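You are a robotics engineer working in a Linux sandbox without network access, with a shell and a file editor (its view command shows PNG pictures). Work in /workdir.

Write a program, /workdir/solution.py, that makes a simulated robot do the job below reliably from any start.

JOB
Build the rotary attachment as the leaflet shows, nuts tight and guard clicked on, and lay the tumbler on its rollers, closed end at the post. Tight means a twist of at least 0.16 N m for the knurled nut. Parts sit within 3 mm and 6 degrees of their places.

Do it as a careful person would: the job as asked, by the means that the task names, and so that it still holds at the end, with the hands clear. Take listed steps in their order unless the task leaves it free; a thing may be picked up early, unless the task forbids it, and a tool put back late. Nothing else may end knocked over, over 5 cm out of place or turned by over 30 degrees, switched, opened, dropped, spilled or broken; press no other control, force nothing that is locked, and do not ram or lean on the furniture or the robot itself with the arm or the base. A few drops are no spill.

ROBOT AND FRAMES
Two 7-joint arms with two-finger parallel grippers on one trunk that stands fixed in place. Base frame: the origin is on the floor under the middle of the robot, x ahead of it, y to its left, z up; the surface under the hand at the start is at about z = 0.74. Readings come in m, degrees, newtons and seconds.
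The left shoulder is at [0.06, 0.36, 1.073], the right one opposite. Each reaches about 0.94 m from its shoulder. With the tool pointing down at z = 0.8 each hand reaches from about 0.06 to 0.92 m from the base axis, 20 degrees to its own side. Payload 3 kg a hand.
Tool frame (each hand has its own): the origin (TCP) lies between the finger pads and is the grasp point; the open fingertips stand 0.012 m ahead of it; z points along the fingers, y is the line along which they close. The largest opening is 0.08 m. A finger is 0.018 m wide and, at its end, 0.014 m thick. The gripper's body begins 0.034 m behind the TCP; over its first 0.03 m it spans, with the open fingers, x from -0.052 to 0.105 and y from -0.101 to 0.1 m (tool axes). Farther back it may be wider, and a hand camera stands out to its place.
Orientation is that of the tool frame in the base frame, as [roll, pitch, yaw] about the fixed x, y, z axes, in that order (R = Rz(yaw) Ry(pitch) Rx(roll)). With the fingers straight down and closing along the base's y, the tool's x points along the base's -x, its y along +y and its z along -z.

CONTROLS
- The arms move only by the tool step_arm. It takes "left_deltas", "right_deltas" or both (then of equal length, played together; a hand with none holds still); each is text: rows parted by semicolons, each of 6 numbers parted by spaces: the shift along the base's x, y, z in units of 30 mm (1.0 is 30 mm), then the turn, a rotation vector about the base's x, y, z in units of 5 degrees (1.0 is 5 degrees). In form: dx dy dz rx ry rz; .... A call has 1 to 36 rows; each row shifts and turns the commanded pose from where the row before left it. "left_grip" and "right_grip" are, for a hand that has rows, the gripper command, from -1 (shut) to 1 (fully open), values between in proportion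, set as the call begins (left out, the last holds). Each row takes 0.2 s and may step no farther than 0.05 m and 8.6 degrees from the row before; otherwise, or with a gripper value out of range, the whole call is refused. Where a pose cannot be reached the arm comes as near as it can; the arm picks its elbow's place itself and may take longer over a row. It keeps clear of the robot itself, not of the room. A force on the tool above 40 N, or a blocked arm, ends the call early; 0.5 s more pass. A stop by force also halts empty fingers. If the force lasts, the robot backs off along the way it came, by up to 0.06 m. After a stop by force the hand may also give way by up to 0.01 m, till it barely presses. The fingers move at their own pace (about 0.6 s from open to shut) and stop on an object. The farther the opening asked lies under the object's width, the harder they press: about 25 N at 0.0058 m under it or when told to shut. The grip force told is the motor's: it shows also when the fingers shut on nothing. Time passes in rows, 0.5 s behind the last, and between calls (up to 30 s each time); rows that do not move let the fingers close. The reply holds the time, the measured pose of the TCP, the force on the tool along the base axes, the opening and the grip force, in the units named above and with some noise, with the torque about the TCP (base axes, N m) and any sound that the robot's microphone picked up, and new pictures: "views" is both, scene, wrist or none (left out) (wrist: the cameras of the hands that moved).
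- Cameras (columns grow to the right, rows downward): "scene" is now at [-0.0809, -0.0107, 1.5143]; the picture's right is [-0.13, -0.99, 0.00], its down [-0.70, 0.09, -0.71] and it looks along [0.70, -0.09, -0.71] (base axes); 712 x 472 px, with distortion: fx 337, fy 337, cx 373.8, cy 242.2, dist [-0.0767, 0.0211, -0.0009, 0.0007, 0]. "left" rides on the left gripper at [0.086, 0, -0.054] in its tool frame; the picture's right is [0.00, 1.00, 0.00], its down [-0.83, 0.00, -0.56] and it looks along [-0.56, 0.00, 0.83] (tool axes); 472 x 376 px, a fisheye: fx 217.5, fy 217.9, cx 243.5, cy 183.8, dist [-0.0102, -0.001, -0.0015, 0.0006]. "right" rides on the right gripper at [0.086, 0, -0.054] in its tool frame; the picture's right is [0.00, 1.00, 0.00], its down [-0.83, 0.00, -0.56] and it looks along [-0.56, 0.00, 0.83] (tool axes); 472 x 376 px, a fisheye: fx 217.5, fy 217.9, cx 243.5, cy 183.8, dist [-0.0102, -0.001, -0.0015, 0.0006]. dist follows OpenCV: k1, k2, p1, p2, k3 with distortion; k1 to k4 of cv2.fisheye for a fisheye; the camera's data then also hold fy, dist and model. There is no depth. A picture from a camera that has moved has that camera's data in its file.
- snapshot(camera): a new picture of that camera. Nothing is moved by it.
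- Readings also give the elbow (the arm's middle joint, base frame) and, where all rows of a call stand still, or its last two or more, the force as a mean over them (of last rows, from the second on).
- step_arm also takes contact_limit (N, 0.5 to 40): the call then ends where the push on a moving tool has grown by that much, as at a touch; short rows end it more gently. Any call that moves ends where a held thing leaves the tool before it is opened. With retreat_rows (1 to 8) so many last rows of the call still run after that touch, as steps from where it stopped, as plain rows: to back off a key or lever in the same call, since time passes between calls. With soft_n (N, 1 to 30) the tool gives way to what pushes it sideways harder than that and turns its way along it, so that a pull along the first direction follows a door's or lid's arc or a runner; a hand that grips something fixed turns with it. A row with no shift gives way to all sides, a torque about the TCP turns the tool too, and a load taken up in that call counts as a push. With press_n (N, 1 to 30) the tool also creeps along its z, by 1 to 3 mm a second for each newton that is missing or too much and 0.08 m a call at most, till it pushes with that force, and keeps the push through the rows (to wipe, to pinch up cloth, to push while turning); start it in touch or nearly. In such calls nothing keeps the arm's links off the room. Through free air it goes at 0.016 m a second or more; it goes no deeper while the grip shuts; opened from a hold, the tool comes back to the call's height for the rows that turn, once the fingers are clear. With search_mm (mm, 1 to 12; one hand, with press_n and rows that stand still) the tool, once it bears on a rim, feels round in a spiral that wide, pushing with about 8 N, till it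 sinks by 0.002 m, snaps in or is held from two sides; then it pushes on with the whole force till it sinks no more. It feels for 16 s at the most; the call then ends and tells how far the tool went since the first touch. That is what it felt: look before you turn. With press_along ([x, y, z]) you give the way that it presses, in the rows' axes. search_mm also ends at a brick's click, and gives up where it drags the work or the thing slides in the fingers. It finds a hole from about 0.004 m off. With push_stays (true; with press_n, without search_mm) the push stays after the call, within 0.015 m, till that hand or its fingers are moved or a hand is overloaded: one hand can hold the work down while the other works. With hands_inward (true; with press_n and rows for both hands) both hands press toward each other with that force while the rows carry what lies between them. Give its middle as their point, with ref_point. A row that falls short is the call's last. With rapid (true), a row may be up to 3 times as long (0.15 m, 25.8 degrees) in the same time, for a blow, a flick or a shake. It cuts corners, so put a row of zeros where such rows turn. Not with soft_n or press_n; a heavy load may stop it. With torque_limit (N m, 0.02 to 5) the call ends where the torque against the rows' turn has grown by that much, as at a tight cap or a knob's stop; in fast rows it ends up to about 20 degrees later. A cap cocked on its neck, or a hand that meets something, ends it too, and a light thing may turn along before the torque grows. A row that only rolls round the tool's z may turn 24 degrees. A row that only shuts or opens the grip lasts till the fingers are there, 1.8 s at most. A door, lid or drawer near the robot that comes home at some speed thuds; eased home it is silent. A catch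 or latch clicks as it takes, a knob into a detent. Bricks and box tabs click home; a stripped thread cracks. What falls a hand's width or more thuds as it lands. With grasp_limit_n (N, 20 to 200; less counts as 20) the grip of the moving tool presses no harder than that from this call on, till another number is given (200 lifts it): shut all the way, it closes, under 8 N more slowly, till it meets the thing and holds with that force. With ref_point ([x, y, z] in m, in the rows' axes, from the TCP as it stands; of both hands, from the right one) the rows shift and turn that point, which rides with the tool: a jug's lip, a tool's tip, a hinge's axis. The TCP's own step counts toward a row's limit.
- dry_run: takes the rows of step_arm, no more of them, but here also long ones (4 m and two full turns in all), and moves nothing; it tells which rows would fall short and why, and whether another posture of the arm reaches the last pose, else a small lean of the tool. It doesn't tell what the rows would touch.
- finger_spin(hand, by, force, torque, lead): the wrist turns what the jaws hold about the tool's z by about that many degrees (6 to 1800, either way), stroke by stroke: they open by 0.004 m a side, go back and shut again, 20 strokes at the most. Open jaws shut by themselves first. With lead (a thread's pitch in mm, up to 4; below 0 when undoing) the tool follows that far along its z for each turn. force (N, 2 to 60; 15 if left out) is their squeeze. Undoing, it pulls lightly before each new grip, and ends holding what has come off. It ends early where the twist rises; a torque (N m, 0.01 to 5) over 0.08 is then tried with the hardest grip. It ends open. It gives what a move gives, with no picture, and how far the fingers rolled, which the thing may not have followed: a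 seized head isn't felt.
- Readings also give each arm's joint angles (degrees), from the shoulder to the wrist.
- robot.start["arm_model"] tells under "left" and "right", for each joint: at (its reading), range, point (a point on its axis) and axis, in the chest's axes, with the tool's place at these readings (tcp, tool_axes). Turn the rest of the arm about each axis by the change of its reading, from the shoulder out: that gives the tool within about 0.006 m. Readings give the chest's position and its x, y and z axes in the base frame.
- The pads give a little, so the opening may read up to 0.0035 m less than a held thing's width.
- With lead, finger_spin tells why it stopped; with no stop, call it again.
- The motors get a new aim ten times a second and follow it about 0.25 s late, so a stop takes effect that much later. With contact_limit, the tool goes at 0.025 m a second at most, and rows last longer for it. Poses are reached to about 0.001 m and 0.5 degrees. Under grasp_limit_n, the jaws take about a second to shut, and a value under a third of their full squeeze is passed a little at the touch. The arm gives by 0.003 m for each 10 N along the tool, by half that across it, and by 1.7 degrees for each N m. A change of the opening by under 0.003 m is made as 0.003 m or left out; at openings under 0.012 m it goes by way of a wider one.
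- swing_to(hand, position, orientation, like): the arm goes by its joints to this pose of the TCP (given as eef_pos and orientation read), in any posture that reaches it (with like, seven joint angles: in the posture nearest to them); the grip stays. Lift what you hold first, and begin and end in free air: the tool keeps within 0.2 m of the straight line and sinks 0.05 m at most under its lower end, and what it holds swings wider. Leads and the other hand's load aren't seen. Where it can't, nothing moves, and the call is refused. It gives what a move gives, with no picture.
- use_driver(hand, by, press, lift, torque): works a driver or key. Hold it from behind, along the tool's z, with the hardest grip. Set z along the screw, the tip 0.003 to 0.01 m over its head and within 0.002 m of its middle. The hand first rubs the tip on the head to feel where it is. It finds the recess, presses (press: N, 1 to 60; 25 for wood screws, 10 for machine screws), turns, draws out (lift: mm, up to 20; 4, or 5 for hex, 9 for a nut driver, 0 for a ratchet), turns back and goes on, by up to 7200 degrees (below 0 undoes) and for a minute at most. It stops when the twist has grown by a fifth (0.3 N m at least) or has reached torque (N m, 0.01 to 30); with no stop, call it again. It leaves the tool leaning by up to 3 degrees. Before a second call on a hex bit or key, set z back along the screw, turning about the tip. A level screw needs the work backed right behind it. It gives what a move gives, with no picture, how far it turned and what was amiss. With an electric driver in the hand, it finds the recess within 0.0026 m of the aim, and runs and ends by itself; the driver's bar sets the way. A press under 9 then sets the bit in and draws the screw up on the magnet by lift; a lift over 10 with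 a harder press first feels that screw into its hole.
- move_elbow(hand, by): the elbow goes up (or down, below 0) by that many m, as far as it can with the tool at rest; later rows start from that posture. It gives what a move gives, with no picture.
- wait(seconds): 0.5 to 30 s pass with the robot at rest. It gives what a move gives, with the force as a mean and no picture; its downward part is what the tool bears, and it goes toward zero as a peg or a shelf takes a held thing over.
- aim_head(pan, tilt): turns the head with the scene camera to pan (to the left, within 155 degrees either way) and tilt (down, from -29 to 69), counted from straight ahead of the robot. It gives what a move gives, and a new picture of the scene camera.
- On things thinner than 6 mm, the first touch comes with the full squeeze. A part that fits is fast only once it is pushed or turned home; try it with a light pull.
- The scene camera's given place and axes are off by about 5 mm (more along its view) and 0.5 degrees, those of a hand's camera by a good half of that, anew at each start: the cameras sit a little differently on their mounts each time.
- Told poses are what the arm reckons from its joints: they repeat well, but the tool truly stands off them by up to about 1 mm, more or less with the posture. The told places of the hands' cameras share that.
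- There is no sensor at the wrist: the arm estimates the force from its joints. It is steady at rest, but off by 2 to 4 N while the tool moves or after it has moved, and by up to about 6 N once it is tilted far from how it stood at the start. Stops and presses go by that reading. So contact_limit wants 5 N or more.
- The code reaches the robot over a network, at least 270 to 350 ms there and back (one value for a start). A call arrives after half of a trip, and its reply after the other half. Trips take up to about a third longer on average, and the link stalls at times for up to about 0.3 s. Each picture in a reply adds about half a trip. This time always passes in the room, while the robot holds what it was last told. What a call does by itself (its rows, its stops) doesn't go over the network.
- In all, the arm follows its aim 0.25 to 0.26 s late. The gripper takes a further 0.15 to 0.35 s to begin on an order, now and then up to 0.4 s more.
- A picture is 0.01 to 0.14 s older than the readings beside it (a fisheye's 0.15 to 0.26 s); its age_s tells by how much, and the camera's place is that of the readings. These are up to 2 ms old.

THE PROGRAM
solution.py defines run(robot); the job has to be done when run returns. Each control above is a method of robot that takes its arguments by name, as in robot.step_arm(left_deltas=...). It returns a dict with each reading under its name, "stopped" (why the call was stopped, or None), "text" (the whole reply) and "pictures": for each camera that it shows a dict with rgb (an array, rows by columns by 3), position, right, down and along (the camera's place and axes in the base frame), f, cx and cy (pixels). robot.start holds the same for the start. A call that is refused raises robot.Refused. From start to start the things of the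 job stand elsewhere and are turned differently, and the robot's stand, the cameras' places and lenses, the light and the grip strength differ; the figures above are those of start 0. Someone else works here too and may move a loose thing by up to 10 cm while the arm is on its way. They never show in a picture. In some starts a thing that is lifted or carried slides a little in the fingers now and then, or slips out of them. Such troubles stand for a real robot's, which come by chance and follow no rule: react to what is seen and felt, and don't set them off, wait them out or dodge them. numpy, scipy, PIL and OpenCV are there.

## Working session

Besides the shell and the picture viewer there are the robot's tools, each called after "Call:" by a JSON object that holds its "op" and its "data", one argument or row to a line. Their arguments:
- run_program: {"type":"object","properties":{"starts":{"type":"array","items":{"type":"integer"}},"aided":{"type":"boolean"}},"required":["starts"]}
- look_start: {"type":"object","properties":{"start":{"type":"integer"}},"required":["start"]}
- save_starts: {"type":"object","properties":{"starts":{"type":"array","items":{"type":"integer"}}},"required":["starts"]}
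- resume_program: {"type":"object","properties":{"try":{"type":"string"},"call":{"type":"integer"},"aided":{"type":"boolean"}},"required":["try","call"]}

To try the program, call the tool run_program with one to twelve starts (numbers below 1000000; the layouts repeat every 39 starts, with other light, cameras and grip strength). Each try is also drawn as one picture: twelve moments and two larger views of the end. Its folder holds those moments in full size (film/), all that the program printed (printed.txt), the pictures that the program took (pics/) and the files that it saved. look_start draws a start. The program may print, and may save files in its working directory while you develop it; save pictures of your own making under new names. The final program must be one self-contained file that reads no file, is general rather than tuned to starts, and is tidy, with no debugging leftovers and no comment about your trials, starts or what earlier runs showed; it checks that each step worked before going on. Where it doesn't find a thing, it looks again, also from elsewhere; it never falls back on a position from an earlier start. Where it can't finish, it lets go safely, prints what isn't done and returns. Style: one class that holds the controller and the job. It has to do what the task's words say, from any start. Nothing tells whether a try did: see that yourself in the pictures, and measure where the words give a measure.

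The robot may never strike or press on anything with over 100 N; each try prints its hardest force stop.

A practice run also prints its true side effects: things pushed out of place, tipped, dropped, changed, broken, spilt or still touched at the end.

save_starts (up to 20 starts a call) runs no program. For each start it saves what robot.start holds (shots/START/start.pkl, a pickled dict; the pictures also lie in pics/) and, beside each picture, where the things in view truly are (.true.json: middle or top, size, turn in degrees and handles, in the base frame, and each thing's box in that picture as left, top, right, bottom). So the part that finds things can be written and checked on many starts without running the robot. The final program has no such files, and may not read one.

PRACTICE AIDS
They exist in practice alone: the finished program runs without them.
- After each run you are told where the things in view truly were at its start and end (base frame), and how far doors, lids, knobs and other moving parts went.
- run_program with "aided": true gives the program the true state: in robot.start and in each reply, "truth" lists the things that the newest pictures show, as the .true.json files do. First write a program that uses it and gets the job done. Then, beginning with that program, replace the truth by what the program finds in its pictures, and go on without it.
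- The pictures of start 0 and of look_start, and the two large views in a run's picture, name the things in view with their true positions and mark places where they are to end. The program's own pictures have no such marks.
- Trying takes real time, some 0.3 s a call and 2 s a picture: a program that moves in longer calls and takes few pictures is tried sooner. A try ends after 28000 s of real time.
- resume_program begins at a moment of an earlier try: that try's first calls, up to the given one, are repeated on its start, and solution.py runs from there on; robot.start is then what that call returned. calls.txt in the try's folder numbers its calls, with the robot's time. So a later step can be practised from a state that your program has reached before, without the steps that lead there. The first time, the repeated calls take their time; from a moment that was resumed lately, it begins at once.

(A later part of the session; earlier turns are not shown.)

```bash
cd /workdir && cat parts/f_job.py
```

```text
    # Handling

    def take(self, leg):
        """Looks at a thing from just above and grips it. Tells False if it lay otherwise than the leg needs."""
        hand, thing, kind = leg.hand, leg.thing, leg.thing.kind
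        grip, width, tool = leg.grip, leg.width, leg.tools[0]
        opening = min(width + leg.ground.spare, 0.08)
        expected = thing.pose = tool @ inverse(grip)
        way = way_out(tool, opening, kind, thing.pose)
        hover = max(HOVER, carry(thing.pose, kind.skin)[:, 2].max() + 0.008 - lowest(tool[None], opening)[0])
        self.travel(hand, shifted(tool, hover * way), opening, look=True)
        if not self.confirm(thing, [self.view(hand)]):
            return False
        tools = np.array([shifted(thing.pose @ grip, lift * way) for lift in (0, MM, 2 * MM)])
        roomy = np.isfinite(rate(hand, tools, opening, tight(leg.ground)))
        if not (roomy.any() and np.all(np.less(mismatch(kind, expected, thing.pose), (0.01, 15)))):
            return False
        tool = tools[roomy.argmax()]
        grip = inverse(thing.pose) @ tool
        self.home_in(hand, shifted(tool, (hover - 0.02) * way))
        if not self.move(hand, tool, 0.007, contact_limit=9) and self.tool(hand)[2, 3] > tool[2, 3] + 2 * MM:
            raise RuntimeError(f'the fingers met something on the way down to the {kind.name}')
        self.grip(hand, 0)
        slack = (inverse(self.tool(hand)) @ tool)[:3, 3] * [1, 0, 1]
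        if leg.rough and self.opening(hand) > EMPTY:
            width, square = self.opening(hand), squared(kind, grip, self.opening(hand))
            grip = grip if square is None else square
        if not width - 3.5 * MM < self.opening(hand) < width + 2 * MM:
            raise RuntimeError(f'the fingers did not close on the {kind.name} as they should')
        thing.in_hand = thing.taken = shifted(inverse(grip), slack)
        thing.width, thing.home, thing.square = width, thing.pose, not leg.rough
        up = upward(tool) @ tool[:3, :3]
        thing.axes, self.held = np.array([np.cross(Y, up), Y, up]).T, thing
        return True

    def let_go(self, hand):
        """Opens the fingers a little and draws them up, for a look at what they held."""
        thing, self.held = self.held, None
        self.grip(hand, min(self.opening(hand) + PUT_SPARE + 0.5 * MM, 0.08))
        tool = self.aims[hand]
        way = way_out(tool, self.opening(hand), thing.kind, tool @ thing.in_hand) if thing else upward(tool)
        clear = shifted(tool, BACK_OFF * way)
        above = shifted(clear, (HOVER - BACK_OFF) * upward(tool))
        if not self.play(hand, blend(hand, tool, clear, 0.02) + blend(hand, clear, above, 0.02), look=True):
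            raise RuntimeError(f'the {hand} hand was stopped as it let go: {self.reply["stopped"]}')
        return self.view(hand)

    def put_away(self, hand, stops):
        """Sets the held thing down on the best of some stopovers or, if it is not held fit for them, anywhere else."""
        thing, ground, near = self.held, self.ground(), distance_from(np.array([0.68, 0.1 * HANDS[hand]]))
        anywhere = [(spots, 50 + 5 * rank + near(np.array(spots)[:, :3, 3])) for rank, up in enumerate(thing.kind.rests)
                    if (spots := free_spots(thing.kind, up, ground, self.desk, near))]
        ways, grips, opening = [], inverse(thing.in_hand)[None], thing.width + PUT_SPARE
        for (spots, rests), (risk, margins) in itertools.product(stops + anywhere, ((0, ground), (4, tight(ground)))):
            costs, tools = holds(hand, thing.kind, spots, grips, np.array([opening]), 0, margins, ease=True)
            costs = costs[:, 0] + rests
            for row in np.argsort(costs)[:min(6, np.isfinite(costs).sum())]:
                tool = tools[row, 0]
                clear = shifted(tool, BACK_OFF * way_out(tool, opening, thing.kind, tool @ thing.in_hand))
                cost = costs[row] + risk + min(crowding(clear[None], opening, margins)[0], 60)
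                ways.append(Record(cost=cost, tool=tool, spot=spots[row]))
        way = cheapest(ways)
        if np.isinf(way.cost):
            raise RuntimeError(f'there is no place to put the {thing.kind.name} down')
        self.travel(hand, shifted(way.tool, 0.015 * Z))
        self.move(hand, shifted(way.tool, -0.5 * MM * Z), 0.005, contact_limit=6)
        square = thing.square and mismatch(thing.kind, way.tool @ thing.in_hand, way.spot)[1] < 3
        thing.pose, thing.sure = way.spot, thing.sure and square
        view = self.let_go(hand)
        self.confirm(thing, [view] if square else None)

    def shift(self, leg):
        """Moves a thing to a spot on the table."""
        if self.take(leg):
            self.put_away(leg.hand, leg.stops)

    def drag(self, thing):
        """Slides a thing that cannot be gripped where it lies toward open ground."""
        self.confirm(thing)
        way = self.tow(thing) if any(other is thing for other in self.things) else cheapest(())
        if np.isfinite(way.cost):
            self.travel(way.hand, shifted(way.tool, 0.03 * Z), 0)
            self.grip(way.hand, 0)
            self.move(way.hand, shifted(way.tool, -0.008 * Z), 0.004, contact_limit=6)
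            start = self.aims[way.hand]
            path = [start] * 4 + blend(way.hand, start, shifted(start, way.shift), 0.009)
            self.play(way.hand, path, press_n=7, press_along=[0, 0, -1], soft_n=14)
            thing.pose, thing.sure = shifted(thing.pose, (self.aims[way.hand] - start)[:3, 3]), False
            self.let_go(way.hand)
            self.confirm(thing)

    def insert(self, leg):
        """Carries the held thing over its place, lines it up by sight and lowers it there."""
        hand, thing, kind, ground = leg.hand, self.held, self.held.kind, leg.ground
        opening = thing.width + PUT_SPARE
        tool = hold(hand, kind, leg.target, inverse(thing.in_hand), opening, ground)
        if tool is None:
            raise RuntimeError(f'the {kind.name} cannot go to its place as it is held')
        seat = inverse(self.base.pose) @ tool @ thing.in_hand
        entry = shifted(seat, kind.entry)
        points = carry(self.base.pose @ entry, kind.skin)
        high, gate = 8 * MM - headroom(ground.near, points), 3 * MM - headroom(ground.close, points)

        def aim(place, lift):
            return shifted(self.base.pose @ place @ inverse(thing.in_hand), lift * Z)

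        def check_room():
            if np.isinf(rate(hand, aim(seat, MM)[None], opening, tight(terrain(self.others(thing), None), 1.4))[0]):
                raise RuntimeError(f'the hand has no room to bring the {kind.name} home as it is held')

        top = max(carry(other.pose, other.kind.skin)[:, 2].max() for other in [self.base, *self.seated()])
        for first in (max(high, top + 8 * MM - points[:, 2].min()), high):
            for lift in (first, high, high, high):
                self.travel(hand, aim(entry, lift), look=True)
                self.sight_held(self.view(hand))
                stayed = self.track_base(hand)
                check_room()
                if stayed and mismatch(kind, thing.pose, shifted(self.base.pose @ entry, high * Z))[0] < 6 * MM:
                    break
            else:
                raise RuntimeError(f'the {kind.name} cannot be lined up with its place')
            self.home_in(hand, aim(entry, high - 2 * MM), aim(entry, gate))
            if kind is TUMBLER:
                self.move(hand, aim(seat, gate), 0.004, contact_limit=6)
            if self.lower(hand, aim(entry if kind is NUT else seat, -0.5 * MM)[2, 3]):
                return seat
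            self.move(hand, lifted(self.tool(hand), aim(entry, high)[2, 3]), 0.02)
        raise RuntimeError(f'the {kind.name} does not go in')

    def lower(self, hand, height):
        """Lowers the held thing till the tool is at a height. Tells whether it can be let go there.

        Held up on a pin's tip, it is rubbed round till it drops on. A block that binds halfway down its
        long pin slides home by itself.
        """
        for tried, (radius, leeway) in enumerate(((2.5, 3), (3.5, 3.5), (2.5, 5.5), (4.5, 5.5), (None, 5.5))):
            self.move(hand, lifted(self.aims[hand], height), 0.007, contact_limit=7)
            short = self.tool(hand)[2, 3] - height
            if short < leeway * MM or radius is None or self.held.kind is TUMBLER:
                return short < 5.5 * MM
            if self.held.kind is BLOCK and tried and 15 * MM < short < 33 * MM:
                return True
            self.note(f'the {self.held.kind.name} is held up {short / MM:.0f} mm above its place')
            start, times = self.aims[hand], np.linspace(0, 1, 23)
            swirl = radius * np.minimum(1, np.minimum(1.6 * times, 8 - 8 * times)) * np.exp(17j * times)
            depths = np.minimum(2.5 + 3.5 * times, short / MM + 1)
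            rub = [shifted(start, np.array([side.real, side.imag, -depth]) * MM) for side, depth in zip(swirl, depths)]
            self.play(hand, rub, contact_limit=30)
            self.play(hand, [frame(self.tool(hand)[:3, 3], start[:3, :3])])

    def sits(self, thing, seat, views, within):
        """Whether the views show a thing in its seat; its pose is brought up to date either way."""
        thing.pose = self.base.pose @ seat
        self.sight_base(views)
        seen = Record(kind=thing.kind, pose=self.base.pose @ seat)
        fit([seen], views, self.others(thing), [ON_PINS], (10, 6, 4, 2.5, 1.5))
        distance, turn = mismatch(thing.kind, seen.pose, self.base.pose @ seat)
        thing.pose, thing.quality, thing.off = seen.pose, seen.quality, distance
        return seen.quality > 0.85 * CONVINCING and distance < within and turn < 5

    def check(self, thing, seat, view):
        """Whether a thing sits in its seat, by the view at hand or else from two sides. One view can't tell if the post leans."""
        if thing.kind is not POST and self.sits(thing, seat, [view], 2.5 * MM):
            return True
        return self.sits(thing, seat, self.look_around(thing), 3.5 * MM)

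    def recover(self):
        """Brings the working hand back to being empty and clear after a step went wrong."""
        hand, fallen = self.working, self.dropped
        if self.held:
            self.put_away(hand, [([self.held.home], np.array([53]))])
        elif hand:
            self.let_go(hand)
        if fallen:
            self.things, self.dropped = self.others(fallen), None
            self.take_stock()
            if self.missing(fallen.kind):
                self.hunt(fallen.kind, self.unexplained(middle(fallen)))

    # The leaflet's steps

    def persist(self, step, patience):
        """Repeats a step until it tells that it is done, recovering from so many setbacks. Tells whether it got done."""
        self.setbacks = 0
        for attempt in range(patience + 10):
            self.unrest = self.setbacks + max(0, attempt - 4) / 2
            try:
                if self.troubled:
                    self.recover()
                    self.troubled = False
                if step():
                    return True
            except (RuntimeError, ValueError) as trouble:
                self.note(trouble)
                self.setbacks, self.troubled = self.setbacks + 1, True
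                if self.setbacks > patience:
                    break
        return False

    def mount(self, kind, seat):
        """Does one leg of bringing a loose thing of a kind into a seat. Tells whether it now sits there."""
        leg = self.plan(kind, self.base.pose @ shifted(seat, kind.entry * (kind is NUT)))
        if np.isinf(leg.cost) or (leg.ground.slack and self.setbacks in (5, 7)):
            stuck = self.strays() or self.loose(kind)
            self.drag(leg.thing if np.isfinite(leg.cost) else stuck[self.setbacks % len(stuck)])
            raise RuntimeError(f'no hand had room for the {kind.name}')
        if leg.stops:
            self.shift(leg)
        elif self.take(leg):
            thing, leg.target, self.heard = self.held, self.base.pose @ seat, ''
            place = self.insert(leg)
            if self.check(thing, shifted(place, kind.entry * (kind is NUT)), self.let_go(leg.hand)):
                thing.seat, thing.pose = place, self.base.pose @ place
                thing.fast, thing.thread = kind is not NUT and kind is not GUARD, kind.entry[2]
                return True
            self.note(f'the {kind.name} does not sit in its place')
            self.confirm(thing)
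        return False

    def twist(self, stroke, squeeze, degrees, step, **options):
        """Grips the nut, turns it clockwise, lets go and turns the hand back. Tells whether the turn was made in full."""
        hand, nut = stroke.hand, stroke.thing
        start = shifted(nut.pose @ stroke.grip, nut.thread * Z)
        quick = 22 if start[2, 2] < -0.99 else 11

        def after(turn):
            return shifted(turned(start, rot(Z, -turn), nut.pose[:3, 3]), -min(nut.thread, turn / 360 * NUT_PITCH) * Z)

        if np.linalg.norm(start[:3, 3] - self.aims[hand][:3, 3]) > 0.5 * MM:
            self.home_in(hand, start)
        self.grip(hand, squeeze)
        if not 0.019 < self.opening(hand) < 0.0245:
            raise RuntimeError('the fingers did not close on the nut as they should')
        turns = np.linspace(0, degrees, math.ceil(degrees / min(step, quick)) + 2)[1:]
        free = self.play(hand, map(after, turns), rapid=step > 8, **options)
        if self.opening(hand) < 0.019:
            raise RuntimeError('the fingers slid off the nut')
        self.grip(hand, NUT_OPEN)
        made = degrees / 2 - math.degrees(rotvec(self.aims[hand][:3, :3] @ after(degrees / 2)[:3, :3].T)[2])
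        made = float(np.clip(made, 0, degrees))
        sunk = min(nut.thread, made / 360 * NUT_PITCH)
        way_back = [shifted(turned(start, rot(Z, -turn), nut.pose[:3, 3]), -sunk * Z)
                    for turn in np.linspace(made, 0, math.ceil(made / quick) + 2)[1:]]
        nut.thread -= sunk
        if not self.play(hand, way_back, look=True, rapid=True):
            raise RuntimeError(f'the {hand} hand was stopped over the nut: {self.reply["stopped"]}')
        if not self.sight_base([self.view(hand)], search=False):
            raise RuntimeError('the base has moved under the hand')
        return free

    def tighten(self, nut):
        """Runs a nut down its stud, pulls it up with the hardest grip and tries whether it resists the twist asked for."""
        stroke = self.clear_plan(lambda ground: self.stroke(nut, ground(nut)), NUT)
        if np.isinf(stroke.cost):
            raise RuntimeError('no hand has room to turn the nut')
        if stroke.thing is not nut:
            self.shift(stroke)
            return False
        hand, sweep, was = stroke.hand, stroke.sweep, nut.pose
        self.travel(hand, shifted(nut.pose @ stroke.grip, 0.04 * Z), NUT_OPEN, look=True)
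        if not self.track_base(hand) or mismatch(NUT, was, nut.pose)[0] > 8 * MM:
            return False
        start = shifted(nut.pose @ stroke.grip, nut.thread * Z)
        self.home_in(hand, shifted(start, 0.02 * Z))
        if not self.move(hand, start, 0.005, contact_limit=9) and self.tool(hand)[2, 3] > start[2, 3] + 2 * MM:
            raise RuntimeError('the fingers met something on the way down to the nut')
        for _ in range(math.ceil(10 * 360 / sweep)):
            if nut.thread - sweep / 360 * NUT_PITCH > 0.4 * MM:
                self.twist(stroke, NUT_SOFT, sweep, 22)
            elif not self.twist(stroke, 0, sweep, 11, torque_limit=1.2 * NUT_TWIST):
                break
        for _ in range(4):
            for _ in range(math.ceil(100 / sweep)):
                self.twist(stroke, 0, min(sweep, 100), 8)
            if resists := not self.twist(stroke, 0, min(sweep, 50), 4, torque_limit=1.2 * NUT_TWIST):
                break
        if not self.check(nut, nut.seat, self.let_go(hand)):
            raise RuntimeError('the nut is not down on its bar')
        if not resists:
            raise RuntimeError('the nut does not come tight')
        return True

    def click(self, guard):
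        """Presses the guard down with shut fingers until it is heard to take."""
        tools = touching([carry(guard.pose, np.array([across, 0, 52]) * MM) for across in (0, 3, -3, 6, -6)], (0, 10, 20, 30))
        costs = lean_of(tools) / 20 + np.repeat([0, 0.3, 0.3, 0.6, 0.6], len(tools) // 5) + self.whims(len(tools))
        costs = {hand: rate(hand, tools, 0, self.ground(guard)) + costs + 0.3 * (hand != self.working) for hand in HANDS}
        hand = min(HANDS, key=lambda hand: costs[hand].min())
        if np.isinf(costs[hand].min()):
            raise RuntimeError('no hand can press the guard')
        tool = shifted(tools[costs[hand].argmin()], 6 * MM * Z)
        self.travel(hand, shifted(tool, 0.01 * Z), 0)
        self.grip(hand, 0)
        self.home_in(hand, tool)
        self.move(hand, shifted(tool, -(0.022 + 0.004 * self.setbacks) * Z), 0.002, contact_limit=25 + 3 * self.setbacks)
        self.move(hand, shifted(self.tool(hand), HOVER * Z), 0.02)
        self.play(hand, [self.aims[hand]], 0.05, look=True)
        if not self.check(guard, guard.seat, self.view(hand)):
            raise RuntimeError('the guard is not in its place')
        if 'snap' not in self.heard and 'click' not in self.heard:
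            raise RuntimeError('the guard did not click')
        return True

    def occupant(self, kind, seat):
        return next((thing for thing in self.seated(kind) if mismatch(kind, thing.seat, seat)[0] < 5 * MM), None)

    def build(self):
        """Goes through the leaflet's steps, as far as they can be done."""
        if self.strangers is None and not self.persist(self.survey, 2):
            return
        for kind in ORDER:
            self.persist(lambda: self.round_up(kind), 0)
        for kind in ORDER:
            for seat in sorted(kind.seats, key=lambda seat: (seat[0, 3] > 0, -(self.base.pose @ seat)[0, 3])):
                if not self.occupant(kind, seat) and not self.persist(lambda: self.mount(kind, seat), 10):
                    return
                thing, fasten = self.occupant(kind, seat), self.tighten if kind is NUT else self.click
                thing.fast = thing.fast or self.persist(lambda: fasten(thing), 3)
                self.note(f'{kind.name}: ' + ('done' if thing.fast else 'in place, but not fast'))

    def withdraw(self):
        """Takes the working hand out of the way."""
        if self.working:
            self.park(self.working)
        return True

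    def report(self):
        """Prints what is not done."""
        left = [f'{kind.name} not {"in place" if thing is None else "fast"}' for kind in ORDER for seat in kind.seats
                if (thing := self.occupant(kind, seat)) is None or not thing.fast]
        self.note('Not done: ' + ', '.join(left) if left else 'The attachment is built and the tumbler lies on its rollers.')

    def work(self):
        try:
            self.build()
        finally:
            self.troubled = self.troubled or self.held is not None or any(map(self.anchored, HANDS))
            self.persist(self.withdraw, 2)
            self.report()


def run(robot):
    RotaryBuilder(robot).work()
```

```bash
cd /workdir && sed -n 278,422p parts/e_job.py
```

```text
        return sorted(found, key=lambda thing: -thing.quality)[:wanted]

    def look_around(self, thing):
        """Two near views of a thing, from different sides."""
        point = middle(thing)
        return [view for yaw in (-45, 45) if (view := self.look_at(self.hand_for(point[1]), point, yaw, 0.18))]

    def hand_for(self, y):
        return 'left' if y > 0.1 or (y > -0.1 and self.working == 'left') else 'right'

    def hunt(self, kind, near):
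        """Looks for one more thing of a kind: from several sides around a point, then all over the table."""
        around = np.clip([(near[i] - 0.18, near[i] + 0.18) for i in (0, 1)], *np.transpose(AREA)[..., None])
        rounds = [(around, [(near[0], near[1], yaw) for yaw in (0, 70, -70)])]
        for y in sorted((-0.25, 0.05, 0.35), key=lambda y: abs(y - near[1])):
            rounds.append((AREA, [(x, y, yaw) for x, yaw in ((0.6, 45), (0.85, 0), (0.7, -45))]))
        self.rise()
        for area, stops in rounds:
            views = []
            for x, y, yaw in stops:
                views += filter(None, [self.look_at(self.hand_for(y), np.array([x, y, TABLE]), yaw)])
                for thing in self.seek(kind, views, 2, area, thorough=True) if len(views) > 1 else ():
                    if thing.quality > CERTAIN or yaw < 0:
                        self.things.append(thing)
                        if self.recognise(thing, self.look_around(thing) or views) and thing.quality > CONVINCING:
                            self.strangers = cleared(self.strangers, thing)
                            return thing
                        self.things.pop()
        self.setbacks += 3
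        raise RuntimeError(f'no {kind.name} was found')

    def unexplained(self, near):
        """The middle of the unknown thing on the desk that is nearest to a point; that point if there is none."""
        _, _, sizes, centres = cv2.connectedComponentsWithStats(((self.strangers > TABLE + 5 * MM) & self.desk).astype(np.uint8))
        places = [np.r_[MAP_CORNER + centre[::-1] * MM, TABLE] for centre in centres[1:][sizes[1:, -1] > 150]]
        return min(places, key=lambda place: np.linalg.norm(place - near), default=near)

    def round_up(self, kind):
        """Looks for a thing of a kind if one is missing. Tells whether all are known."""
        if self.missing(kind):
            self.hunt(kind, self.unexplained(self.base.pose[:3, 3]))
        return not self.missing(kind)

    def survey(self):
        """Finds the base and maps the table around it."""
        views = [self.view(hand) for hand in HANDS]
        further = [(hand, np.array([x, 0.15 * side, TABLE])) for x in (0.75, 0.6, 0.9) for hand, side in HANDS.items()]
        while not self.find_base(views):
            if not further:
                raise RuntimeError('the base was not found')
            views += filter(None, [self.look_at(*further.pop(0), 0, 0.4)])
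        self.map_table(self.tour())
        return True

    def tour(self):
        """Views of the table from all sides of the base."""
        stations = {'right': (((-0.02, -0.30), 0), ((-0.02, -0.12), 80), ((-0.12, -0.12), 40), ((-0.04, -0.05), -15)),
                    'left': (((0.04, 0.30), 0), ((-0.12, 0.30), 20), ((-0.10, 0.10), -85), ((-0.03, 0.08), 0))}
        return [view for hand in sorted(stations, key=lambda hand: hand != self.working) for offset, yaw in stations[hand]
                if (view := self.look_at(hand, self.base.pose[:3, 3] + (*offset, 0), yaw))]

    def find_base(self, views):
        ways = [thing_of(BASE, guess @ frame(turn=rot(Z, flip)))
                for guess in itertools.islice(scan(BASE, Z, views, [], AREA), 1) for flip in (0, 180)]
        for way in ways:
            fit([way], views, [], [RESTING], spans=(12, 8, 5, 3))
        ways = [way for way in ways if way.quality > 0.2]
        if ways:
            self.base = clearest(ways)
            self.things = [self.base]
        return bool(ways)

    def find_leaflet(self, views):
        """Finds the leaflet, which leans behind the base and faces the robot, so as to keep clear of it."""
        behind = (self.base.pose[0, 3] + 0.06, AREA[0][1] + 0.05), AREA[1]
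        ways = [thing_of(LEAFLET, guess @ frame(turn=rot(Z, 180 * (guess[0, 0] < 0))))
                for guess in itertools.islice(scan(LEAFLET, Z, views, self.things, behind), 4)]
        for way in ways:
            fit([way], views, self.things, [RESTING], spans=(12, 8, 6, 4, 2.5, 1.5))
        self.things += sorted((way for way in ways if way.quality > 0.7 * CONVINCING), key=lambda way: -way.quality)[:1]

    def map_table(self, views):
        """Calibrates the hand cameras on the base, then finds the parts and whatever else stands about."""
        cameras = list(self.cameras.values())
        self.find_base(views)
        fit(self.things, views, [], [RESTING], spans=(8, 6, 4, 2.5, 1.5), cameras=cameras)
        if self.base.quality < CONVINCING:
            raise RuntimeError('the base was not recognised')
        self.find_leaflet(views)
        self.desk, self.table_top = table_outlines(views, self.base.pose[1, 3])
        for kind in (TRAY, ROLLER, TUMBLER, MOTOR, GUARD, BAR, POST, BLOCK, NUT):
            for thing in self.seek(kind, views, len(kind.seats) or 1):
                thing.sure = thing.quality > CERTAIN and thing.up is kind.rests[0] and kind is not NUT
                self.things.append(thing)
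        for roller in self.loose(ROLLER):
            if roller.pose[2, 3] > TABLE + 0.018:
                yaw = math.degrees(math.atan2(roller.pose[1, 2], roller.pose[0, 2]))
                self.things.append(thing_of(CRADLE, frame((*roller.pose[:2, 3], TABLE), rot(Z, yaw))))
        for tray in self.loose(TRAY):
            ends = [side * carry(inverse(tray.pose), middle(thing))[1]
                    for kind, side in ((BAR, 1), (POST, -1)) for thing in self.loose(kind)]
            tray.pose = tray.pose @ frame(turn=rot(Z, 180 * (sum(ends) < 0)))
        sure = [thing for thing in self.things if any(thing.kind is kind for kind in (BASE, TRAY, BLOCK, MOTOR, GUARD, POST))]
        fit(sure, views, self.things, [RESTING] * len(sure), spans=(2.5, 1.5), cameras=cameras)
        self.fill_in(views)

    def take_stock(self):
        """Finds all loose parts anew, since one that falls may knock others."""
        self.rise()
        views = self.tour()
        self.sight_base(views)
        for thing in self.loose():
            was = thing.pose
            if not self.recognise(thing, views):
                self.things = self.others(thing)
            elif np.all(np.less(mismatch(thing.kind, was, thing.pose), (3 * MM, 8))):
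                thing.pose = was
        self.fill_in(views)

    def fill_in(self, views):
        """Seeks the missing parts in any pose, maps what remains as obstacles and has a near look at the finds."""
        known = len(self.things)
        for kind in ORDER:
            self.things += self.seek(kind, views, self.missing(kind), thorough=True) if self.missing(kind) else []
        self.strangers = carve(views, self.things, self.desk, self.table_top)
        for thing in self.things[known:]:
            if not (self.recognise(thing, self.look_around(thing) or views) and thing.quality > CONVINCING):
                self.things, self.strangers = self.others(thing), relief_of([thing], self.strangers)

    def missing(self, kind):
        return max(0, len(kind.seats) - sum(thing.kind is kind for thing in self.things))

    def loose(self, kind=None):
        return [thing for thing in self.things if thing.seat is None and (thing.kind is kind if kind else thing.kind.seats)]

    def seated(self, kind=None):
        return [thing for thing in self.things if thing.seat is not None and (kind is None or thing.kind is kind)]

    def assembly(self, parts, pose):
        """The base with some of its parts, as one thing that stands level at a pose."""
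        shape = BASE.shape + [moved(solid, thing.seat) for thing in parts for solid in thing.kind.shape]
        yaw = math.degrees(math.atan2(pose[1, 0], pose[0, 0]))
        return Record(kind=Record(shape=shape, middle=BASE.middle), pose=frame((*pose[:2, 3], TABLE), rot(Z, yaw)))

    def sight_base(self, views, search=True):
```

```bash
cd /workdir && sed -n 1,330p parts/d_plan.py
```

```text
# ----------------------------------------------------------------------------- reach and clearance

DOWN = np.diag([-1.0, 1.0, -1.0])
UPPER_ARM, FOREARM, REACH = 0.327, 0.393, 0.709
WRIST_RADIUS = 0.06
AREA = ((0.42, 1.04), (-0.54, 0.58))
MAP_CORNER, MAP_SIZE = np.array([0.3, -0.7]), (850, 1450)
PUT_SPARE = 6 * MM
BACK_OFF = 35 * MM
HOP_COST, TIGHT_COST = 3.5, 7


def pointing(yaw, lean):
    """A tool orientation: straight down with the camera toward the robot, leaned forward, then turned."""
    return rot(Z, yaw) @ rot(Y, -lean) @ DOWN


def shoulder_of(hand):
    return np.array([0.06, 0.36 * HANDS[hand], 1.073])


def posture(hand, tools):
    """For tool poses: the centres of the wrist and of the plate beside it, the wrist's reach and its roll."""
    shoulder = shoulder_of(hand)
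    along = tools[..., :3, 2]
    flange = tools[..., :3, 3] - 0.21 * along
    backward = unit(shoulder - flange)
    forearm = backward + 0.5 * Z
    offset = unit(forearm - (forearm * along).sum(-1, keepdims=True) * along)
    wrist = flange + 0.088 * offset
    roll = np.degrees(np.arctan2((offset * tools[..., :3, 1]).sum(-1), (offset * tools[..., :3, 0]).sum(-1)))
    bulges = np.stack([wrist, wrist + 0.08 * HANDS[hand] * np.cross(offset, along)], -2)
    return bulges, np.linalg.norm(wrist - shoulder, axis=-1), (roll * HANDS[hand] + 225) % 360 - 225


def bend_of(hand, tools, wrists):
    """How far the hand is bent down from the line of the forearm in each tool pose, with the elbow up."""
    line = wrists - shoulder_of(hand)
    stretch = np.linalg.norm(line, axis=-1, keepdims=True)
    dip = np.arccos(np.clip((stretch ** 2 + FOREARM ** 2 - UPPER_ARM ** 2) / (2 * stretch * FOREARM), -1, 1)) + math.radians(12)
    below = np.cos(dip) * np.cross(unit(np.cross(Z, line)), unit(line)) - np.sin(dip) * unit(line)
    return np.degrees(np.arcsin(np.clip((tools[..., :3, 2] * below).sum(-1), -1, 1)))


def blend(hand, a, b, pace=0.045):
    """Poses that ease from a to b, at most a pace apart, turning the way round that the last joint allows."""
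    tilts, yaws = [], []
    for pose in (a, b):
        tilt = swing(-Z, pose[:3, 2])
        upright = tilt.T @ pose[:3, :3]
        yaw = math.degrees(math.atan2(-upright[0, 1], upright[1, 1]))
        heading = math.degrees(math.atan2(*(pose[:3, 3] - shoulder_of(hand))[1::-1]))
        expected = heading + posture(hand, pose)[2] * HANDS[hand]
        tilts.append(rotvec(tilt))
        yaws.append(expected + (yaw - expected + 180) % 360 - 180)

    def at(t):
        tilt = cv2.Rodrigues(tilts[0] + t * (tilts[1] - tilts[0]))[0]
        return frame(a[:3, 3] + t * (b[:3, 3] - a[:3, 3]), tilt @ rot(Z, yaws[0] + t * (yaws[1] - yaws[0])) @ DOWN)

    turn = max(100 * math.degrees(np.linalg.norm(rotvec(at(t + 0.01)[:3, :3] @ at(t)[:3, :3].T))) for t in (0, 0.3, 0.5, 0.7, 1))
    count = math.ceil(1.5 * max(np.linalg.norm(b[:3, 3] - a[:3, 3]) / pace, turn / 8.2, 0.1))
    return [at(t * t * (3 - 2 * t)) for t in np.arange(1, count + 1) / count]


def upward(tool):
    """The direction nearest to straight up in which the pads slide along what they hold."""
    return unit(Z - tool[2, 1] * tool[:3, 1])


def way_out(tool, opening, kind, pose):
    """The direction in which the open fingers get off a thing: up or, from under a part of it, well backward."""
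    tips = carry(tool, hand_points(round(opening / MM))[0])
    ways = [unit((1 - back) * upward(tool) - back * tool[:3, 2]) for back in (0, 0.4, 0.7, 1, 1.3)]
    swept = [carry(inverse(pose), tips + np.arange(4, 60, 4)[:, None, None] * MM * way) for way in ways[:-1]]
    rooms = np.minimum([gap(kind.shape, points).min() for points in swept], MM)
    first = np.argmax(rooms > rooms.max() - 2 * MM)
    return ways[first + (first > 0)]


def arch(needs):
    """Heights for the rows of a move that are nowhere under the needs; they rise late and sink early."""
    rows = np.arange(len(needs))
    heights = (needs - 15 * MM * np.maximum(0, np.abs(rows[:, None] - rows) - 2)).max(1)
    return np.minimum(np.maximum.accumulate(heights), np.maximum.accumulate(heights[::-1])[::-1])


def lifted(pose, height):
    return shifted(pose, (height - pose[2, 3]) * Z)


def widened(heights, radius):
    return cv2.dilate(heights, cv2.getStructuringElement(cv2.MORPH_ELLIPSE, (2 * radius + 1,) * 2))


def relief_of(things, strangers=None):
    """The height map of the table with these things on it."""
    heights = np.full(MAP_SIZE, TABLE, np.float32) if strangers is None else strangers.copy()
    for thing in things:
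        key = np.round(thing.pose, 4).tobytes()
        if getattr(thing, 'relief', (None,))[0] != key:
            points = (carry(thing.pose, thing.kind.skin)[:, :2] - MAP_CORNER) / MM
            low = np.clip(points.min(0).astype(int), 0, np.array(MAP_SIZE) - 1)
            high = np.clip(points.max(0).astype(int) + 2, low + 1, MAP_SIZE)
            xs, ys = (MAP_CORNER[i] + np.arange(low[i], high[i]) * MM for i in (0, 1))
            thing.relief = key, low, from_above(thing.kind.shape, thing.pose, xs, ys)[0]
        _, (i, j), relief = thing.relief
        patch = heights[i:i + relief.shape[0], j:j + relief.shape[1]]
        np.maximum(patch, relief, out=patch)
    return heights


def cleared(strangers, thing):
    """A height map of unknown things, without what has turned out to be this thing."""
    strangers = strangers.copy()
    outline = (carry(thing.pose, thing.kind.skin)[:, 1::-1] - MAP_CORNER[::-1]) / MM
    hull = cv2.convexHull(outline.astype(np.int32))
    cv2.fillConvexPoly(strangers, hull, TABLE)
    cv2.polylines(strangers, [hull], True, TABLE, 36)
    return strangers


def terrain(things, strangers):
    """That height map, widened by several margins, with the reach and the spare opening that plans may use."""
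    heights = relief_of(things, strangers)
    near = widened(heights, 5)
    clear = widened(near, 7)
    return Record(bare=heights, close=widened(heights, 2), near=near, clear=clear, far=cv2.dilate(clear, np.ones((85, 85))),
                  slack=0, spare=10 * MM)


def tight(ground, slack=1):
    """The same ground with the least margins that will do."""
    near = ground.near if ground.slack else ground.close
    return Record(**{**vars(ground), 'close': ground.bare, 'near': near, 'slack': slack, 'spare': 4.5 * MM})


def levelled(kind, pose):
    """The nearest pose in which a thing has one of its resting sides down."""
    up = pose[2, :3]
    if kind.round and abs(up[2]) < 0.7:
        rest = unit(up * [1, 1, 0])
    else:
        rest = np.eye(3)[np.abs(up).argmax()] * np.sign(up[np.abs(up).argmax()])
    return turned(pose, swing(pose[:3, :3] @ rest, Z), carry(pose, kind.middle))


def settled(kind, pose, heights, eye):
    """A pose slid along the line of sight until the thing bears on a height map."""
    points = carry(pose, kind.skin)
    floor = np.min([under(heights, points + 2 * MM * side) for side in (X, -X, Y, -Y)], 0)
    rises = floor - points[:, 2]
    rise = rises[rises < 12 * MM].max(initial=TABLE - points[:, 2].min())
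    sight = carry(pose, kind.middle) - eye
    return shifted(pose, rise * sight / sight[2])


def locate(thing, views, others, spans, askew=True):
    """Fits a loose thing to the views: level on what it stands on, or askew if that matches clearly better.

    A single view tells little of depth, so there the thing keeps its height and tilt unless they are clearly wrong.
    """
    kind = thing.kind
    heights, eye = relief_of(others), np.mean([eye_of(view)[:3, 3] for view in views], 0)
    free = Record(kind=kind, pose=thing.pose, quality=0)
    if askew or kind.loose:
        fit([free], views, others, [ASKEW], spans)
    best = Record(kind=kind, pose=settled(kind, levelled(kind, free.pose), heights, eye) if kind.seats else free.pose)
    fit([best], views, others, [RESTING], spans)
    distance, turn = mismatch(kind, best.pose, free.pose)
    leeway = (5.5 if len(views) > 1 else 12) * MM
    if distance + kind.radius * math.radians(turn) < leeway and turn < 4:
        best.quality = max(best.quality, free.quality - 0.03)
    elif free.quality > best.quality + 0.04:
        best, bearing = free, settled(kind, free.pose, heights, eye)
        sunk = max(0, TABLE - carry(free.pose, kind.skin)[:, 2].min())
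        if abs(bearing[2, 3] - free.pose[2, 3]) < leeway / 2 + sunk:
            best.pose = bearing
    if len(views) == 1:
        kept = Record(kind=kind, pose=thing.pose)
        fit([kept], views, others, [RESTING], spans)
        best = kept if kept.quality > best.quality - 0.05 else best
    thing.pose, thing.quality, thing.support = best.pose, best.quality, best.support


def under(layer, points):
    """The values of a map under points."""
    i = np.clip((points[..., 0] - MAP_CORNER[0]) / MM + 0.5, 0, MAP_SIZE[0] - 1).astype(np.int32)
    j = np.clip((points[..., 1] - MAP_CORNER[1]) / MM + 0.5, 0, MAP_SIZE[1] - 1).astype(np.int32)
    return layer[i, j]


def headroom(heights, points):
    """How far the lowest of each set of points stands above a height map."""
    return (points[..., 2] - under(heights, points)).min(-1)


def spread_over(poses, points):
    """Points carried by each of many poses."""
    poses = np.asarray(poses, np.float32)
    return points.astype(np.float32) @ poses[:, :3, :3].transpose(0, 2, 1) + poses[:, None, :3, 3]


@lru_cache(None)
def hand_points(opening_mm):
    """Points on the fingers at an opening, and points on the rest of the hand."""
    body = np.vstack([skin(HAND_BODY[:-1], 10 * MM), skin(HAND_BODY[-1:], 18 * MM)])
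    return skin(fingers(opening_mm * MM), 5.5 * MM), body[gap(HAND_BODY, body) > -MM]


@lru_cache(None)
def hand_corners(opening_mm):
    return [corners_of(points) for points in hand_points(opening_mm)]


def lowest(tools, opening):
    """The lowest height that the hand needs to itself in each tool pose."""
    tips, body = ((tools[:, 2, :3] @ points.T).min(1) for points in hand_corners(round(opening / MM)))
    return tools[:, 2, 3] + np.minimum(tips - MM, body - 3 * MM)


def touching(points, leans):
    """Tool poses in which the shut fingertips rest on a point: for each of the points, each lean and many headings."""
    tips = hand_points(0)[0]
    tools = []
    for lean, yaw in itertools.product(leans, range(0, 360, 15)):
        spots = tips[tips[:, 2] > 0.011] @ pointing(yaw, lean).T
        tools.append(frame(-spots[spots[:, 2] < spots[:, 2].min() + 0.5 * MM].mean(0), pointing(yaw, lean)))
    return np.array([shifted(tool, point) for point in points for tool in tools])


def lean_of(tools):
    return np.degrees(np.arccos(np.clip(-tools[..., 2, 2], -1, 1)))


def crowding(tools, opening, ground):
    """A cost for how near the hand comes to things in each tool pose; infinite where it would touch."""
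    tips, body = hand_points(round(opening / MM))
    tips = spread_over(tools, tips)
    rows = np.nonzero(headroom(ground.close, tips) > (0.8 - ground.slack) * MM)[0]
    tips, body = tips[rows], spread_over(tools[rows], body)
    cost = np.full(len(tools), np.inf)
    cost[rows] = (0.7 * (headroom(ground.near, tips) < 2 * MM) + 0.2 * (headroom(ground.clear, tips) < 2 * MM)
                  + np.clip(1 - headroom(ground.clear, body) / (12 * MM), 0, 1.5))
    cost[rows[headroom(ground.near, body) < (2.5 - 1.5 * ground.slack) * MM]] = np.inf
    return cost


def rate(hand, tools, opening, ground):
    """A cost for each tool pose; infinite where the arm cannot take it or the hand would touch something."""
    if len(tools) > 20000:
        return np.concatenate([rate(hand, tools[rows], opening, ground) for rows in batches(len(tools), 20000)])
    (wrist, stretch, roll), lean = posture(hand, tools), lean_of(tools)
    able = (stretch < REACH + 4 * MM * ground.slack) & (stretch > 0.3) & (np.abs(roll + 45) < 153 + 6 * ground.slack)
    able &= (lean < 68 + 6 * ground.slack) & (headroom(ground.far, wrist) > WRIST_RADIUS)
    cost = np.where(able, (lean / 30) ** 2 + (np.maximum(stretch - 0.68, 0) / 0.02) ** 2 + ((roll + 40) / 190) ** 4, np.inf)
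    cost += (np.maximum(-10 - bend_of(hand, tools, wrist[:, 0]), 0) / 9) ** 2
    for rows in np.array_split(np.nonzero(able)[0], able.sum() // 300 + 1):
        cost[rows] += crowding(tools[rows], opening, ground)
    return cost


def grasps_of(kind):
    """The ways to hold a kind of thing: tool poses in its frame, with the widths and costs."""
    if not hasattr(kind, 'grasps'):
        pad = np.array([(x, 0, z) for x in range(-7, 8, 2) for z in range(-4, 11, 2)]) * MM
        found, bulk = [], [solid for solid in kind.shape if solid.half.min() > 0.5 * MM]
        for (point, axis, width, cost), sign in itertools.product(kind.pinches, (1,) if len(kind.turns) > 1 else SIDES):
            tips, body = hand_points(width + 6)
            body = body[body[:, 2] > -0.09]
            for lean, back in itertools.product(np.arange(-180, 180, 7.5), (0, 3, 6, 9)):
                along = rot(axis, lean) @ -(X if axis[2] else Z)
                tool = frame(np.array(point) * MM - (PAD_CENTRE + back * MM) * along,
                             np.array([np.cross(sign * axis, along), sign * axis, along]).T)
                touch = (gap(bulk, carry(tool, pad + width * MM / 2 * Y)) < 0.5 * MM).mean()
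                rooms = (gap(bulk, carry(tool, points)).min() > room * MM for points, room in ((tips, 1.5), (body, 3)))
                if touch > 0.14 and all(rooms):
                    found.append((tool, width * MM, cost + back / 8 + (0.12 / touch) ** 2))
        kind.grasps = Record(**dict(zip(('tool', 'width', 'cost'), map(np.array, zip(*found)))))
    return kind.grasps


def rough_grips(hand, thing, ground, count=10):
    """The best ways to get the pads round a thing, square to its faces or not: (cost, tool pose, width)."""
    kind, points = thing.kind, carry(thing.pose, thing.kind.skin).astype(np.float32)
    turns = [pointing(yaw, lean) @ rot(X, roll) for yaw in range(0, 360, 15) for lean in range(-60, 61, 15)
             for roll in (0, 15, -15, 30, -30)]
    centres = carry(thing.pose, np.unique([kind.middle] + [np.array(pinch[0]) * MM for pinch in kind.pinches], axis=0))
    found = []
    for centre, back in itertools.product(centres, (3 * MM, 8 * MM)):
        tools = np.array([frame(centre - back * turn[:, 2], turn) for turn in turns], np.float32)
        tools = tools[posture(hand, tools)[1] < REACH + 8 * MM]
        near = points[np.linalg.norm(points - centre, axis=1) < 0.06]
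        x, y, z = np.moveaxis((near - tools[:, None, :3, 3]) @ tools[:, :3, :3] - PAD_CENTRE * Z, -1, 0)
        quarters = np.array([(np.abs(x - a) < 4.5 * MM) & (np.abs(z - b) < 4.5 * MM)
                             for a in (4.5 * MM, -4.5 * MM) for b in (4.5 * MM, -4.5 * MM)])
        faces = np.array([np.where(quarters, side * y, -1).max(2) for side in SIDES])
        high, low = faces.max(1)
        uneven = np.minimum(faces.max(1, keepdims=True) - faces, 6 * MM).sum((0, 1)) / (8 * MM)
        tools[:, :3, 3] += ((high - low) / 2)[:, None] * tools[:, :3, 1]
        widths = np.ceil((high + low) / (3 * MM)) * 3 * MM
        for width in np.unique(widths[(widths > 8 * MM) & (widths < 0.07)]):
            rows = np.nonzero((widths == width) & (uneven < 4.5))[0]
            costs = rate(hand, tools[rows], width + 8 * MM, ground) + 2 * uneven[rows] + 4 * np.abs(tools[rows, 2, 1])
            found += [(cost, tools[row].astype(float), float(width)) for cost, row in zip(costs, rows) if cost < np.inf]
    clear = (grip for grip in sorted(found, key=lambda grip: grip[0])[:400] if gap(kind.shape, carry(
        inverse(thing.pose) @ grip[1], np.vstack(hand_points(round(grip[2] / MM) + 8)))).min() > 1.5 * MM)
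    return list(itertools.islice(clear, count))


def squared(kind, grip, width):
    """What a rough grip becomes as the pads turn the thing square to them at some width; None if no faces fit that."""
    pads = carry(grip, PAD_CENTRE * Z)
    axes = [side * axis for _, axis, across, _ in kind.pinches for side in SIDES if -3.5 < width / MM - across < 2.5]
    if kind.round and axes:
        axes = [unit(grip[:3, 1] * [1, 1, 0])]
    if not axes:
        return None
    axis = max(axes, key=lambda axis: axis @ grip[:3, 1])
    centre = np.array(kind.pinches[0][0]) * MM * Z
    return shifted(turned(grip, swing(grip[:3, 1], axis), pads), axis * ((centre - pads) @ axis))


def alike(kind, pose):
    """The poses in which a thing looks the same as in this one."""
    if not kind.round:
        return pose @ kind.turns
    level = math.degrees(math.atan2(pose[2, 1], pose[2, 0])) if abs(pose[2, 2]) < 0.995 else 0
    return np.array([pose @ frame(turn=rot(Z, level + a)) for a in np.arange(0, 360, 15 if abs(pose[2, 2]) > 0.5 else 5)])
```

```bash
cd /workdir && sed -n 330,420p parts/d_plan.py; sed -n 1,40p dev/lg.py; grep -n "BAR = " -A8 parts/b_parts.py
```

```text
def eased(kind, pose, tools, opening):
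    """Ways to let go of a thing so that it comes to rest in a pose, from the tool poses that hold it there; with costs.

    Beside those poses, these are tipped toward upright as far as the thing still falls back onto the
    same side. All are raised a little where the hand would otherwise touch the floor.
    """
    points, core = carry(pose, kind.corners), carry(pose, kind.core)
    floor = points[:, 2].min()
    tools = np.tile(tools, (2, 1, 1))
    along = tools[:, :3, 2]
    foot = unit(along * [1, 1, 0]) @ (points[points[:, 2] < floor + 0.7 * MM] - core).T
    toppling = np.degrees(np.arctan2(np.minimum(foot.max(1), -foot.min(1)), core[2] - floor))
    tip = np.clip(np.minimum(np.maximum(0.6 * toppling, toppling - 12), lean_of(tools) - 20), 0, 48)
    tip[:len(tip) // 2] = 0
    turns = Rotation.from_rotvec(np.radians(tip)[:, None] * unit(np.cross(along, -Z))).as_matrix()
    tools[:, :3, 3] -= core
    tools[:, :3] = turns @ tools[:, :3]
    tools[:, :3, 3] += core
    tools[:, 2, 3] += floor - core[2] - (turns[:, 2] @ (points - core).T).min(1)
    drop = np.clip(floor - lowest(tools, opening), 0, np.where(toppling > 55, 45 * MM, 6 * MM))
    tools[:, 2, 3] += drop
    return tools, np.where(tip > 0, 1 + tip / 10, 0) + drop / (3 * MM)


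def stances(kind, pose, grips, opening, slack, ease):
    """The tool poses in which grips hold a thing over a bare table: the grips' numbers, the poses and their costs."""
    tools = alike(kind, pose)[None] @ grips[:, None]
    rows, tools = np.repeat(np.arange(len(grips)), tools.shape[1]), tools.reshape(-1, 4, 4)
    steep = tools[:, 2, 2] < (0.4 if ease else -0.25)
    if kind.round and not slack:
        steep &= np.abs(tools[:, 2, 1]) < 0.6
    rows, tools, costs = rows[steep], tools[steep], np.zeros(steep.sum())
    if ease and len(rows):
        rows, (tools, costs) = np.tile(rows, 2), eased(kind, pose, tools, opening)
    tilt = np.degrees(np.arcsin(np.clip(np.abs(tools[:, 2, 1]), 0, 1)))
    most = 12 if kind is TUMBLER else 47 if ease else 35 if slack else 8
    fit = (tilt < most) & (tools[:, 2, 2] < -0.25)
    fit[fit] = lowest(tools[fit], opening) > TABLE - (0.1 + 2 * slack) * MM
    return rows[fit], tools[fit], (costs + tilt / 15)[fit]


def holds(hand, kind, poses, grips, widths, spare, ground, known=0, ease=False, tries=None):
    """For poses of a thing that have the same side down, and for each grip: the least cost and the tool pose that has it.

    Costs known from the other end of the way are added. With tries, only so many likely grips of each width are rated.
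    """
    costs, best = np.full((len(poses), len(grips)), np.inf), np.zeros((len(poses), len(grips), 4, 4), np.float32)
    known, highest = known + np.zeros(len(grips)), max(poses, key=lambda pose: pose[2, 3])
    for width in np.unique(widths[np.isfinite(known)]):
        opening, chosen = min(width + spare, 0.08), np.nonzero((widths == width) & np.isfinite(known))[0]
        rows, tools, extra = stances(kind, highest, grips[chosen], opening, ground.slack, ease)
        rows, extra = chosen[rows], extra + known[chosen[rows]]
        sunk = (carry(highest, kind.skin)[:, 2].min() - lowest(tools, opening)) / MM
        guesses = extra + (lean_of(tools) / 30) ** 2 + 4 * (sunk > 0.3) + 8 * (sunk > 2)
        likely = list(dict.fromkeys(rows[np.argsort(guesses)]))[:tries]
        rows, tools, extra = (column[np.isin(rows, likely)] for column in (rows, tools, extra))
        placed = (np.array(poses) @ inverse(highest))[:, None] @ tools
        rated = rate(hand, placed.reshape(-1, 4, 4), opening, ground).reshape(len(poses), -1) + extra
        for row in np.unique(rows[np.isfinite(rated).any(0)]):
            mine = np.nonzero(rows == row)[0]
            choice = np.arange(len(poses)), mine[rated[:, mine].argmin(1)]
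            costs[:, row], best[:, row] = rated[choice], placed[choice]
    return costs, best


def hold(hand, kind, pose, grip, opening, ground):
    """The best tool pose that holds a thing in this pose with this grip; None if there is none."""
    for margins in (ground, tight(ground)):
        costs, tools = holds(hand, kind, [pose], grip[None], np.array([opening]), 0, margins)
        if np.isfinite(costs[0, 0]):
            return tools[0, 0]
    return None


def free_spots(kind, up, ground, allowed, dislike, count=14):
    """Poses in which a thing can be set down on bare, level ground, in the least disliked places."""
    upright = abs(up[2]) > 0.9
    yaws = (0,) if upright and kind.round else range(0, 180 if upright and len(kind.turns) == 2 else 360, 30)
    models = np.array([resting(kind, up, yaw, (0, 0, 0)) for yaw in yaws])
    points = spread_over(models, skin(kind.shape, 9 * MM))
    places = np.array(list(itertools.product(np.arange(0.53, 0.92, 0.012), np.arange(-0.4, 0.52, 0.012), [0])))
    places = places[under(allowed, places)]
    chosen, poses = [], []
    for place in places[np.argsort(dislike(places))]:
        if len(chosen) < count and all(np.linalg.norm(place - other) > 0.04 for other in chosen):
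            floor = under(ground.bare, points + place).min(1)
            level = (under(ground.clear, points + place).max(1) < floor + MM) & (floor < TABLE + 0.015)
            level &= under(allowed, points + place).all(1)
            poses += [shifted(model, place + height * Z) for model, height in zip(models[level], floor[level])]
from off import *

def folder(r): return r if r.startswith('/') else '/workdir/runs/'+r
_L={}
def log(r):
    if r not in _L: _L[r]=read_log(folder(r))
    return _L[r]
def entry(r,n): return [e for e in log(r) if e['n']==n][0]
def state(r,n,reply=None):
    """builder with the state held when call n was asked for, and the reply of call n (or another)"""
    b=RotaryBuilder(Fake); restore(b,log(r),n); b.reply=reply_of(entry(r,n if reply is None else reply))
    for c in b.cameras.values(): vars(c).setdefault('mount',MOUNT)
    return b
def truths(rep):
    T=rep.get('truth') or []; return T['things'] if isinstance(T,dict) else T
def show(r,a,z):
    for e in log(r):
        if a<=e['n']<=z:
            k=e['kw']; p=e['reply']; h='left' if 'left_deltas' in k or k.get('camera')=='left' else 'right'
            rows=k.get(h+'_deltas','').split(';'); o={x:(round(y,2) if isinstance(y,float) else y) for x,y in k.items() if 'deltas' not in x}
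            d=np.sum([[float(v) for v in w.split()] for w in rows if w]or[[0]*6],0)*np.array([30,30,30,5,5,5])
            print(e['n'],'%.1f'%p['clock'],h[0],'>'.join(e['stack'].split('>')[-3:]),len(rows),np.round(d,1),o,'->',np.round(np.array(p[h+'_eef_pos'])*1000,1),'F',p[h+'_contact_force'],'w%.1f'%(p[h+'_width']*1000),(p.get('stopped') or '')[:70],p.get('sound') or '')
def pics(r,ns,scale=2,crop=None,cols=3,kinds=None):
    ims=[]
    for n in ns:
        b=state(r,n+1 if n+1<=log(r)[-1]['n'] else n,n)
        for h in b.reply['pictures']:
            if h not in HANDS: continue
            v=b.view(h); v.rgb=b.reply['pictures'][h]['rgb']; v.name='%d %s'%(n,h)
            ts=sorted(b.things,key=lambda t:(t is not b.held, np.linalg.norm(middle(t)-v.tool[:3,3])))
            ims.append(draw(v,ts,scale,crop))
    tile(ims,cols=cols)
if __name__=='__main__':
    if sys.argv[2]=='p': pics(sys.argv[1],[int(v) for v in sys.argv[3].split(',')],*map(eval,sys.argv[4:]))
    else: show(sys.argv[1],int(sys.argv[2]),int(sys.argv[3]))
82:BAR = kind_of('keeper bar', 'red', [box('red', (-8, 8), (-42.8, 42.8), (0, 10.3))]
83-              + [rod('dark', d, 0, y, z) for d, y in ((6.5, 0), (5.5, 35), (5.5, -35)) for z in ((10.3, 10.4), (-0.1, 0))],
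84-              rests=(Z, X), halves=True, loose=True, twins=[(Y, 90)],
85-              pinches=[((0, y, 8), X, 16, abs(y) / 25) for y in (0, 14, -14, 30, -30)] + [((6, 0, 5.15), Z, 10, 1)],
86-              seats=[seat(u, 0, 35) for u in ROWS])
87-NUT = kind_of('knurled nut', 'black', [rod('black', 21.6, 0, 0, (4.6, 15)), rod('steel', 12, 0, 0, (0, 4.6)),
88-                                       rod('dark', 6, 0, 0, (15, 15.1)), rod('dark', 6, 0, 0, (-0.1, 0))],
89-              rests=(Z, unit(X + Z), X, -Z), loose=True, twins=[(X, 180)], pinches=[((0, 0, 11), Y, 22, 0)],
90-              seats=[seat(u, 0, 45) for u in ROWS], entry=(0, 0, 6))
```

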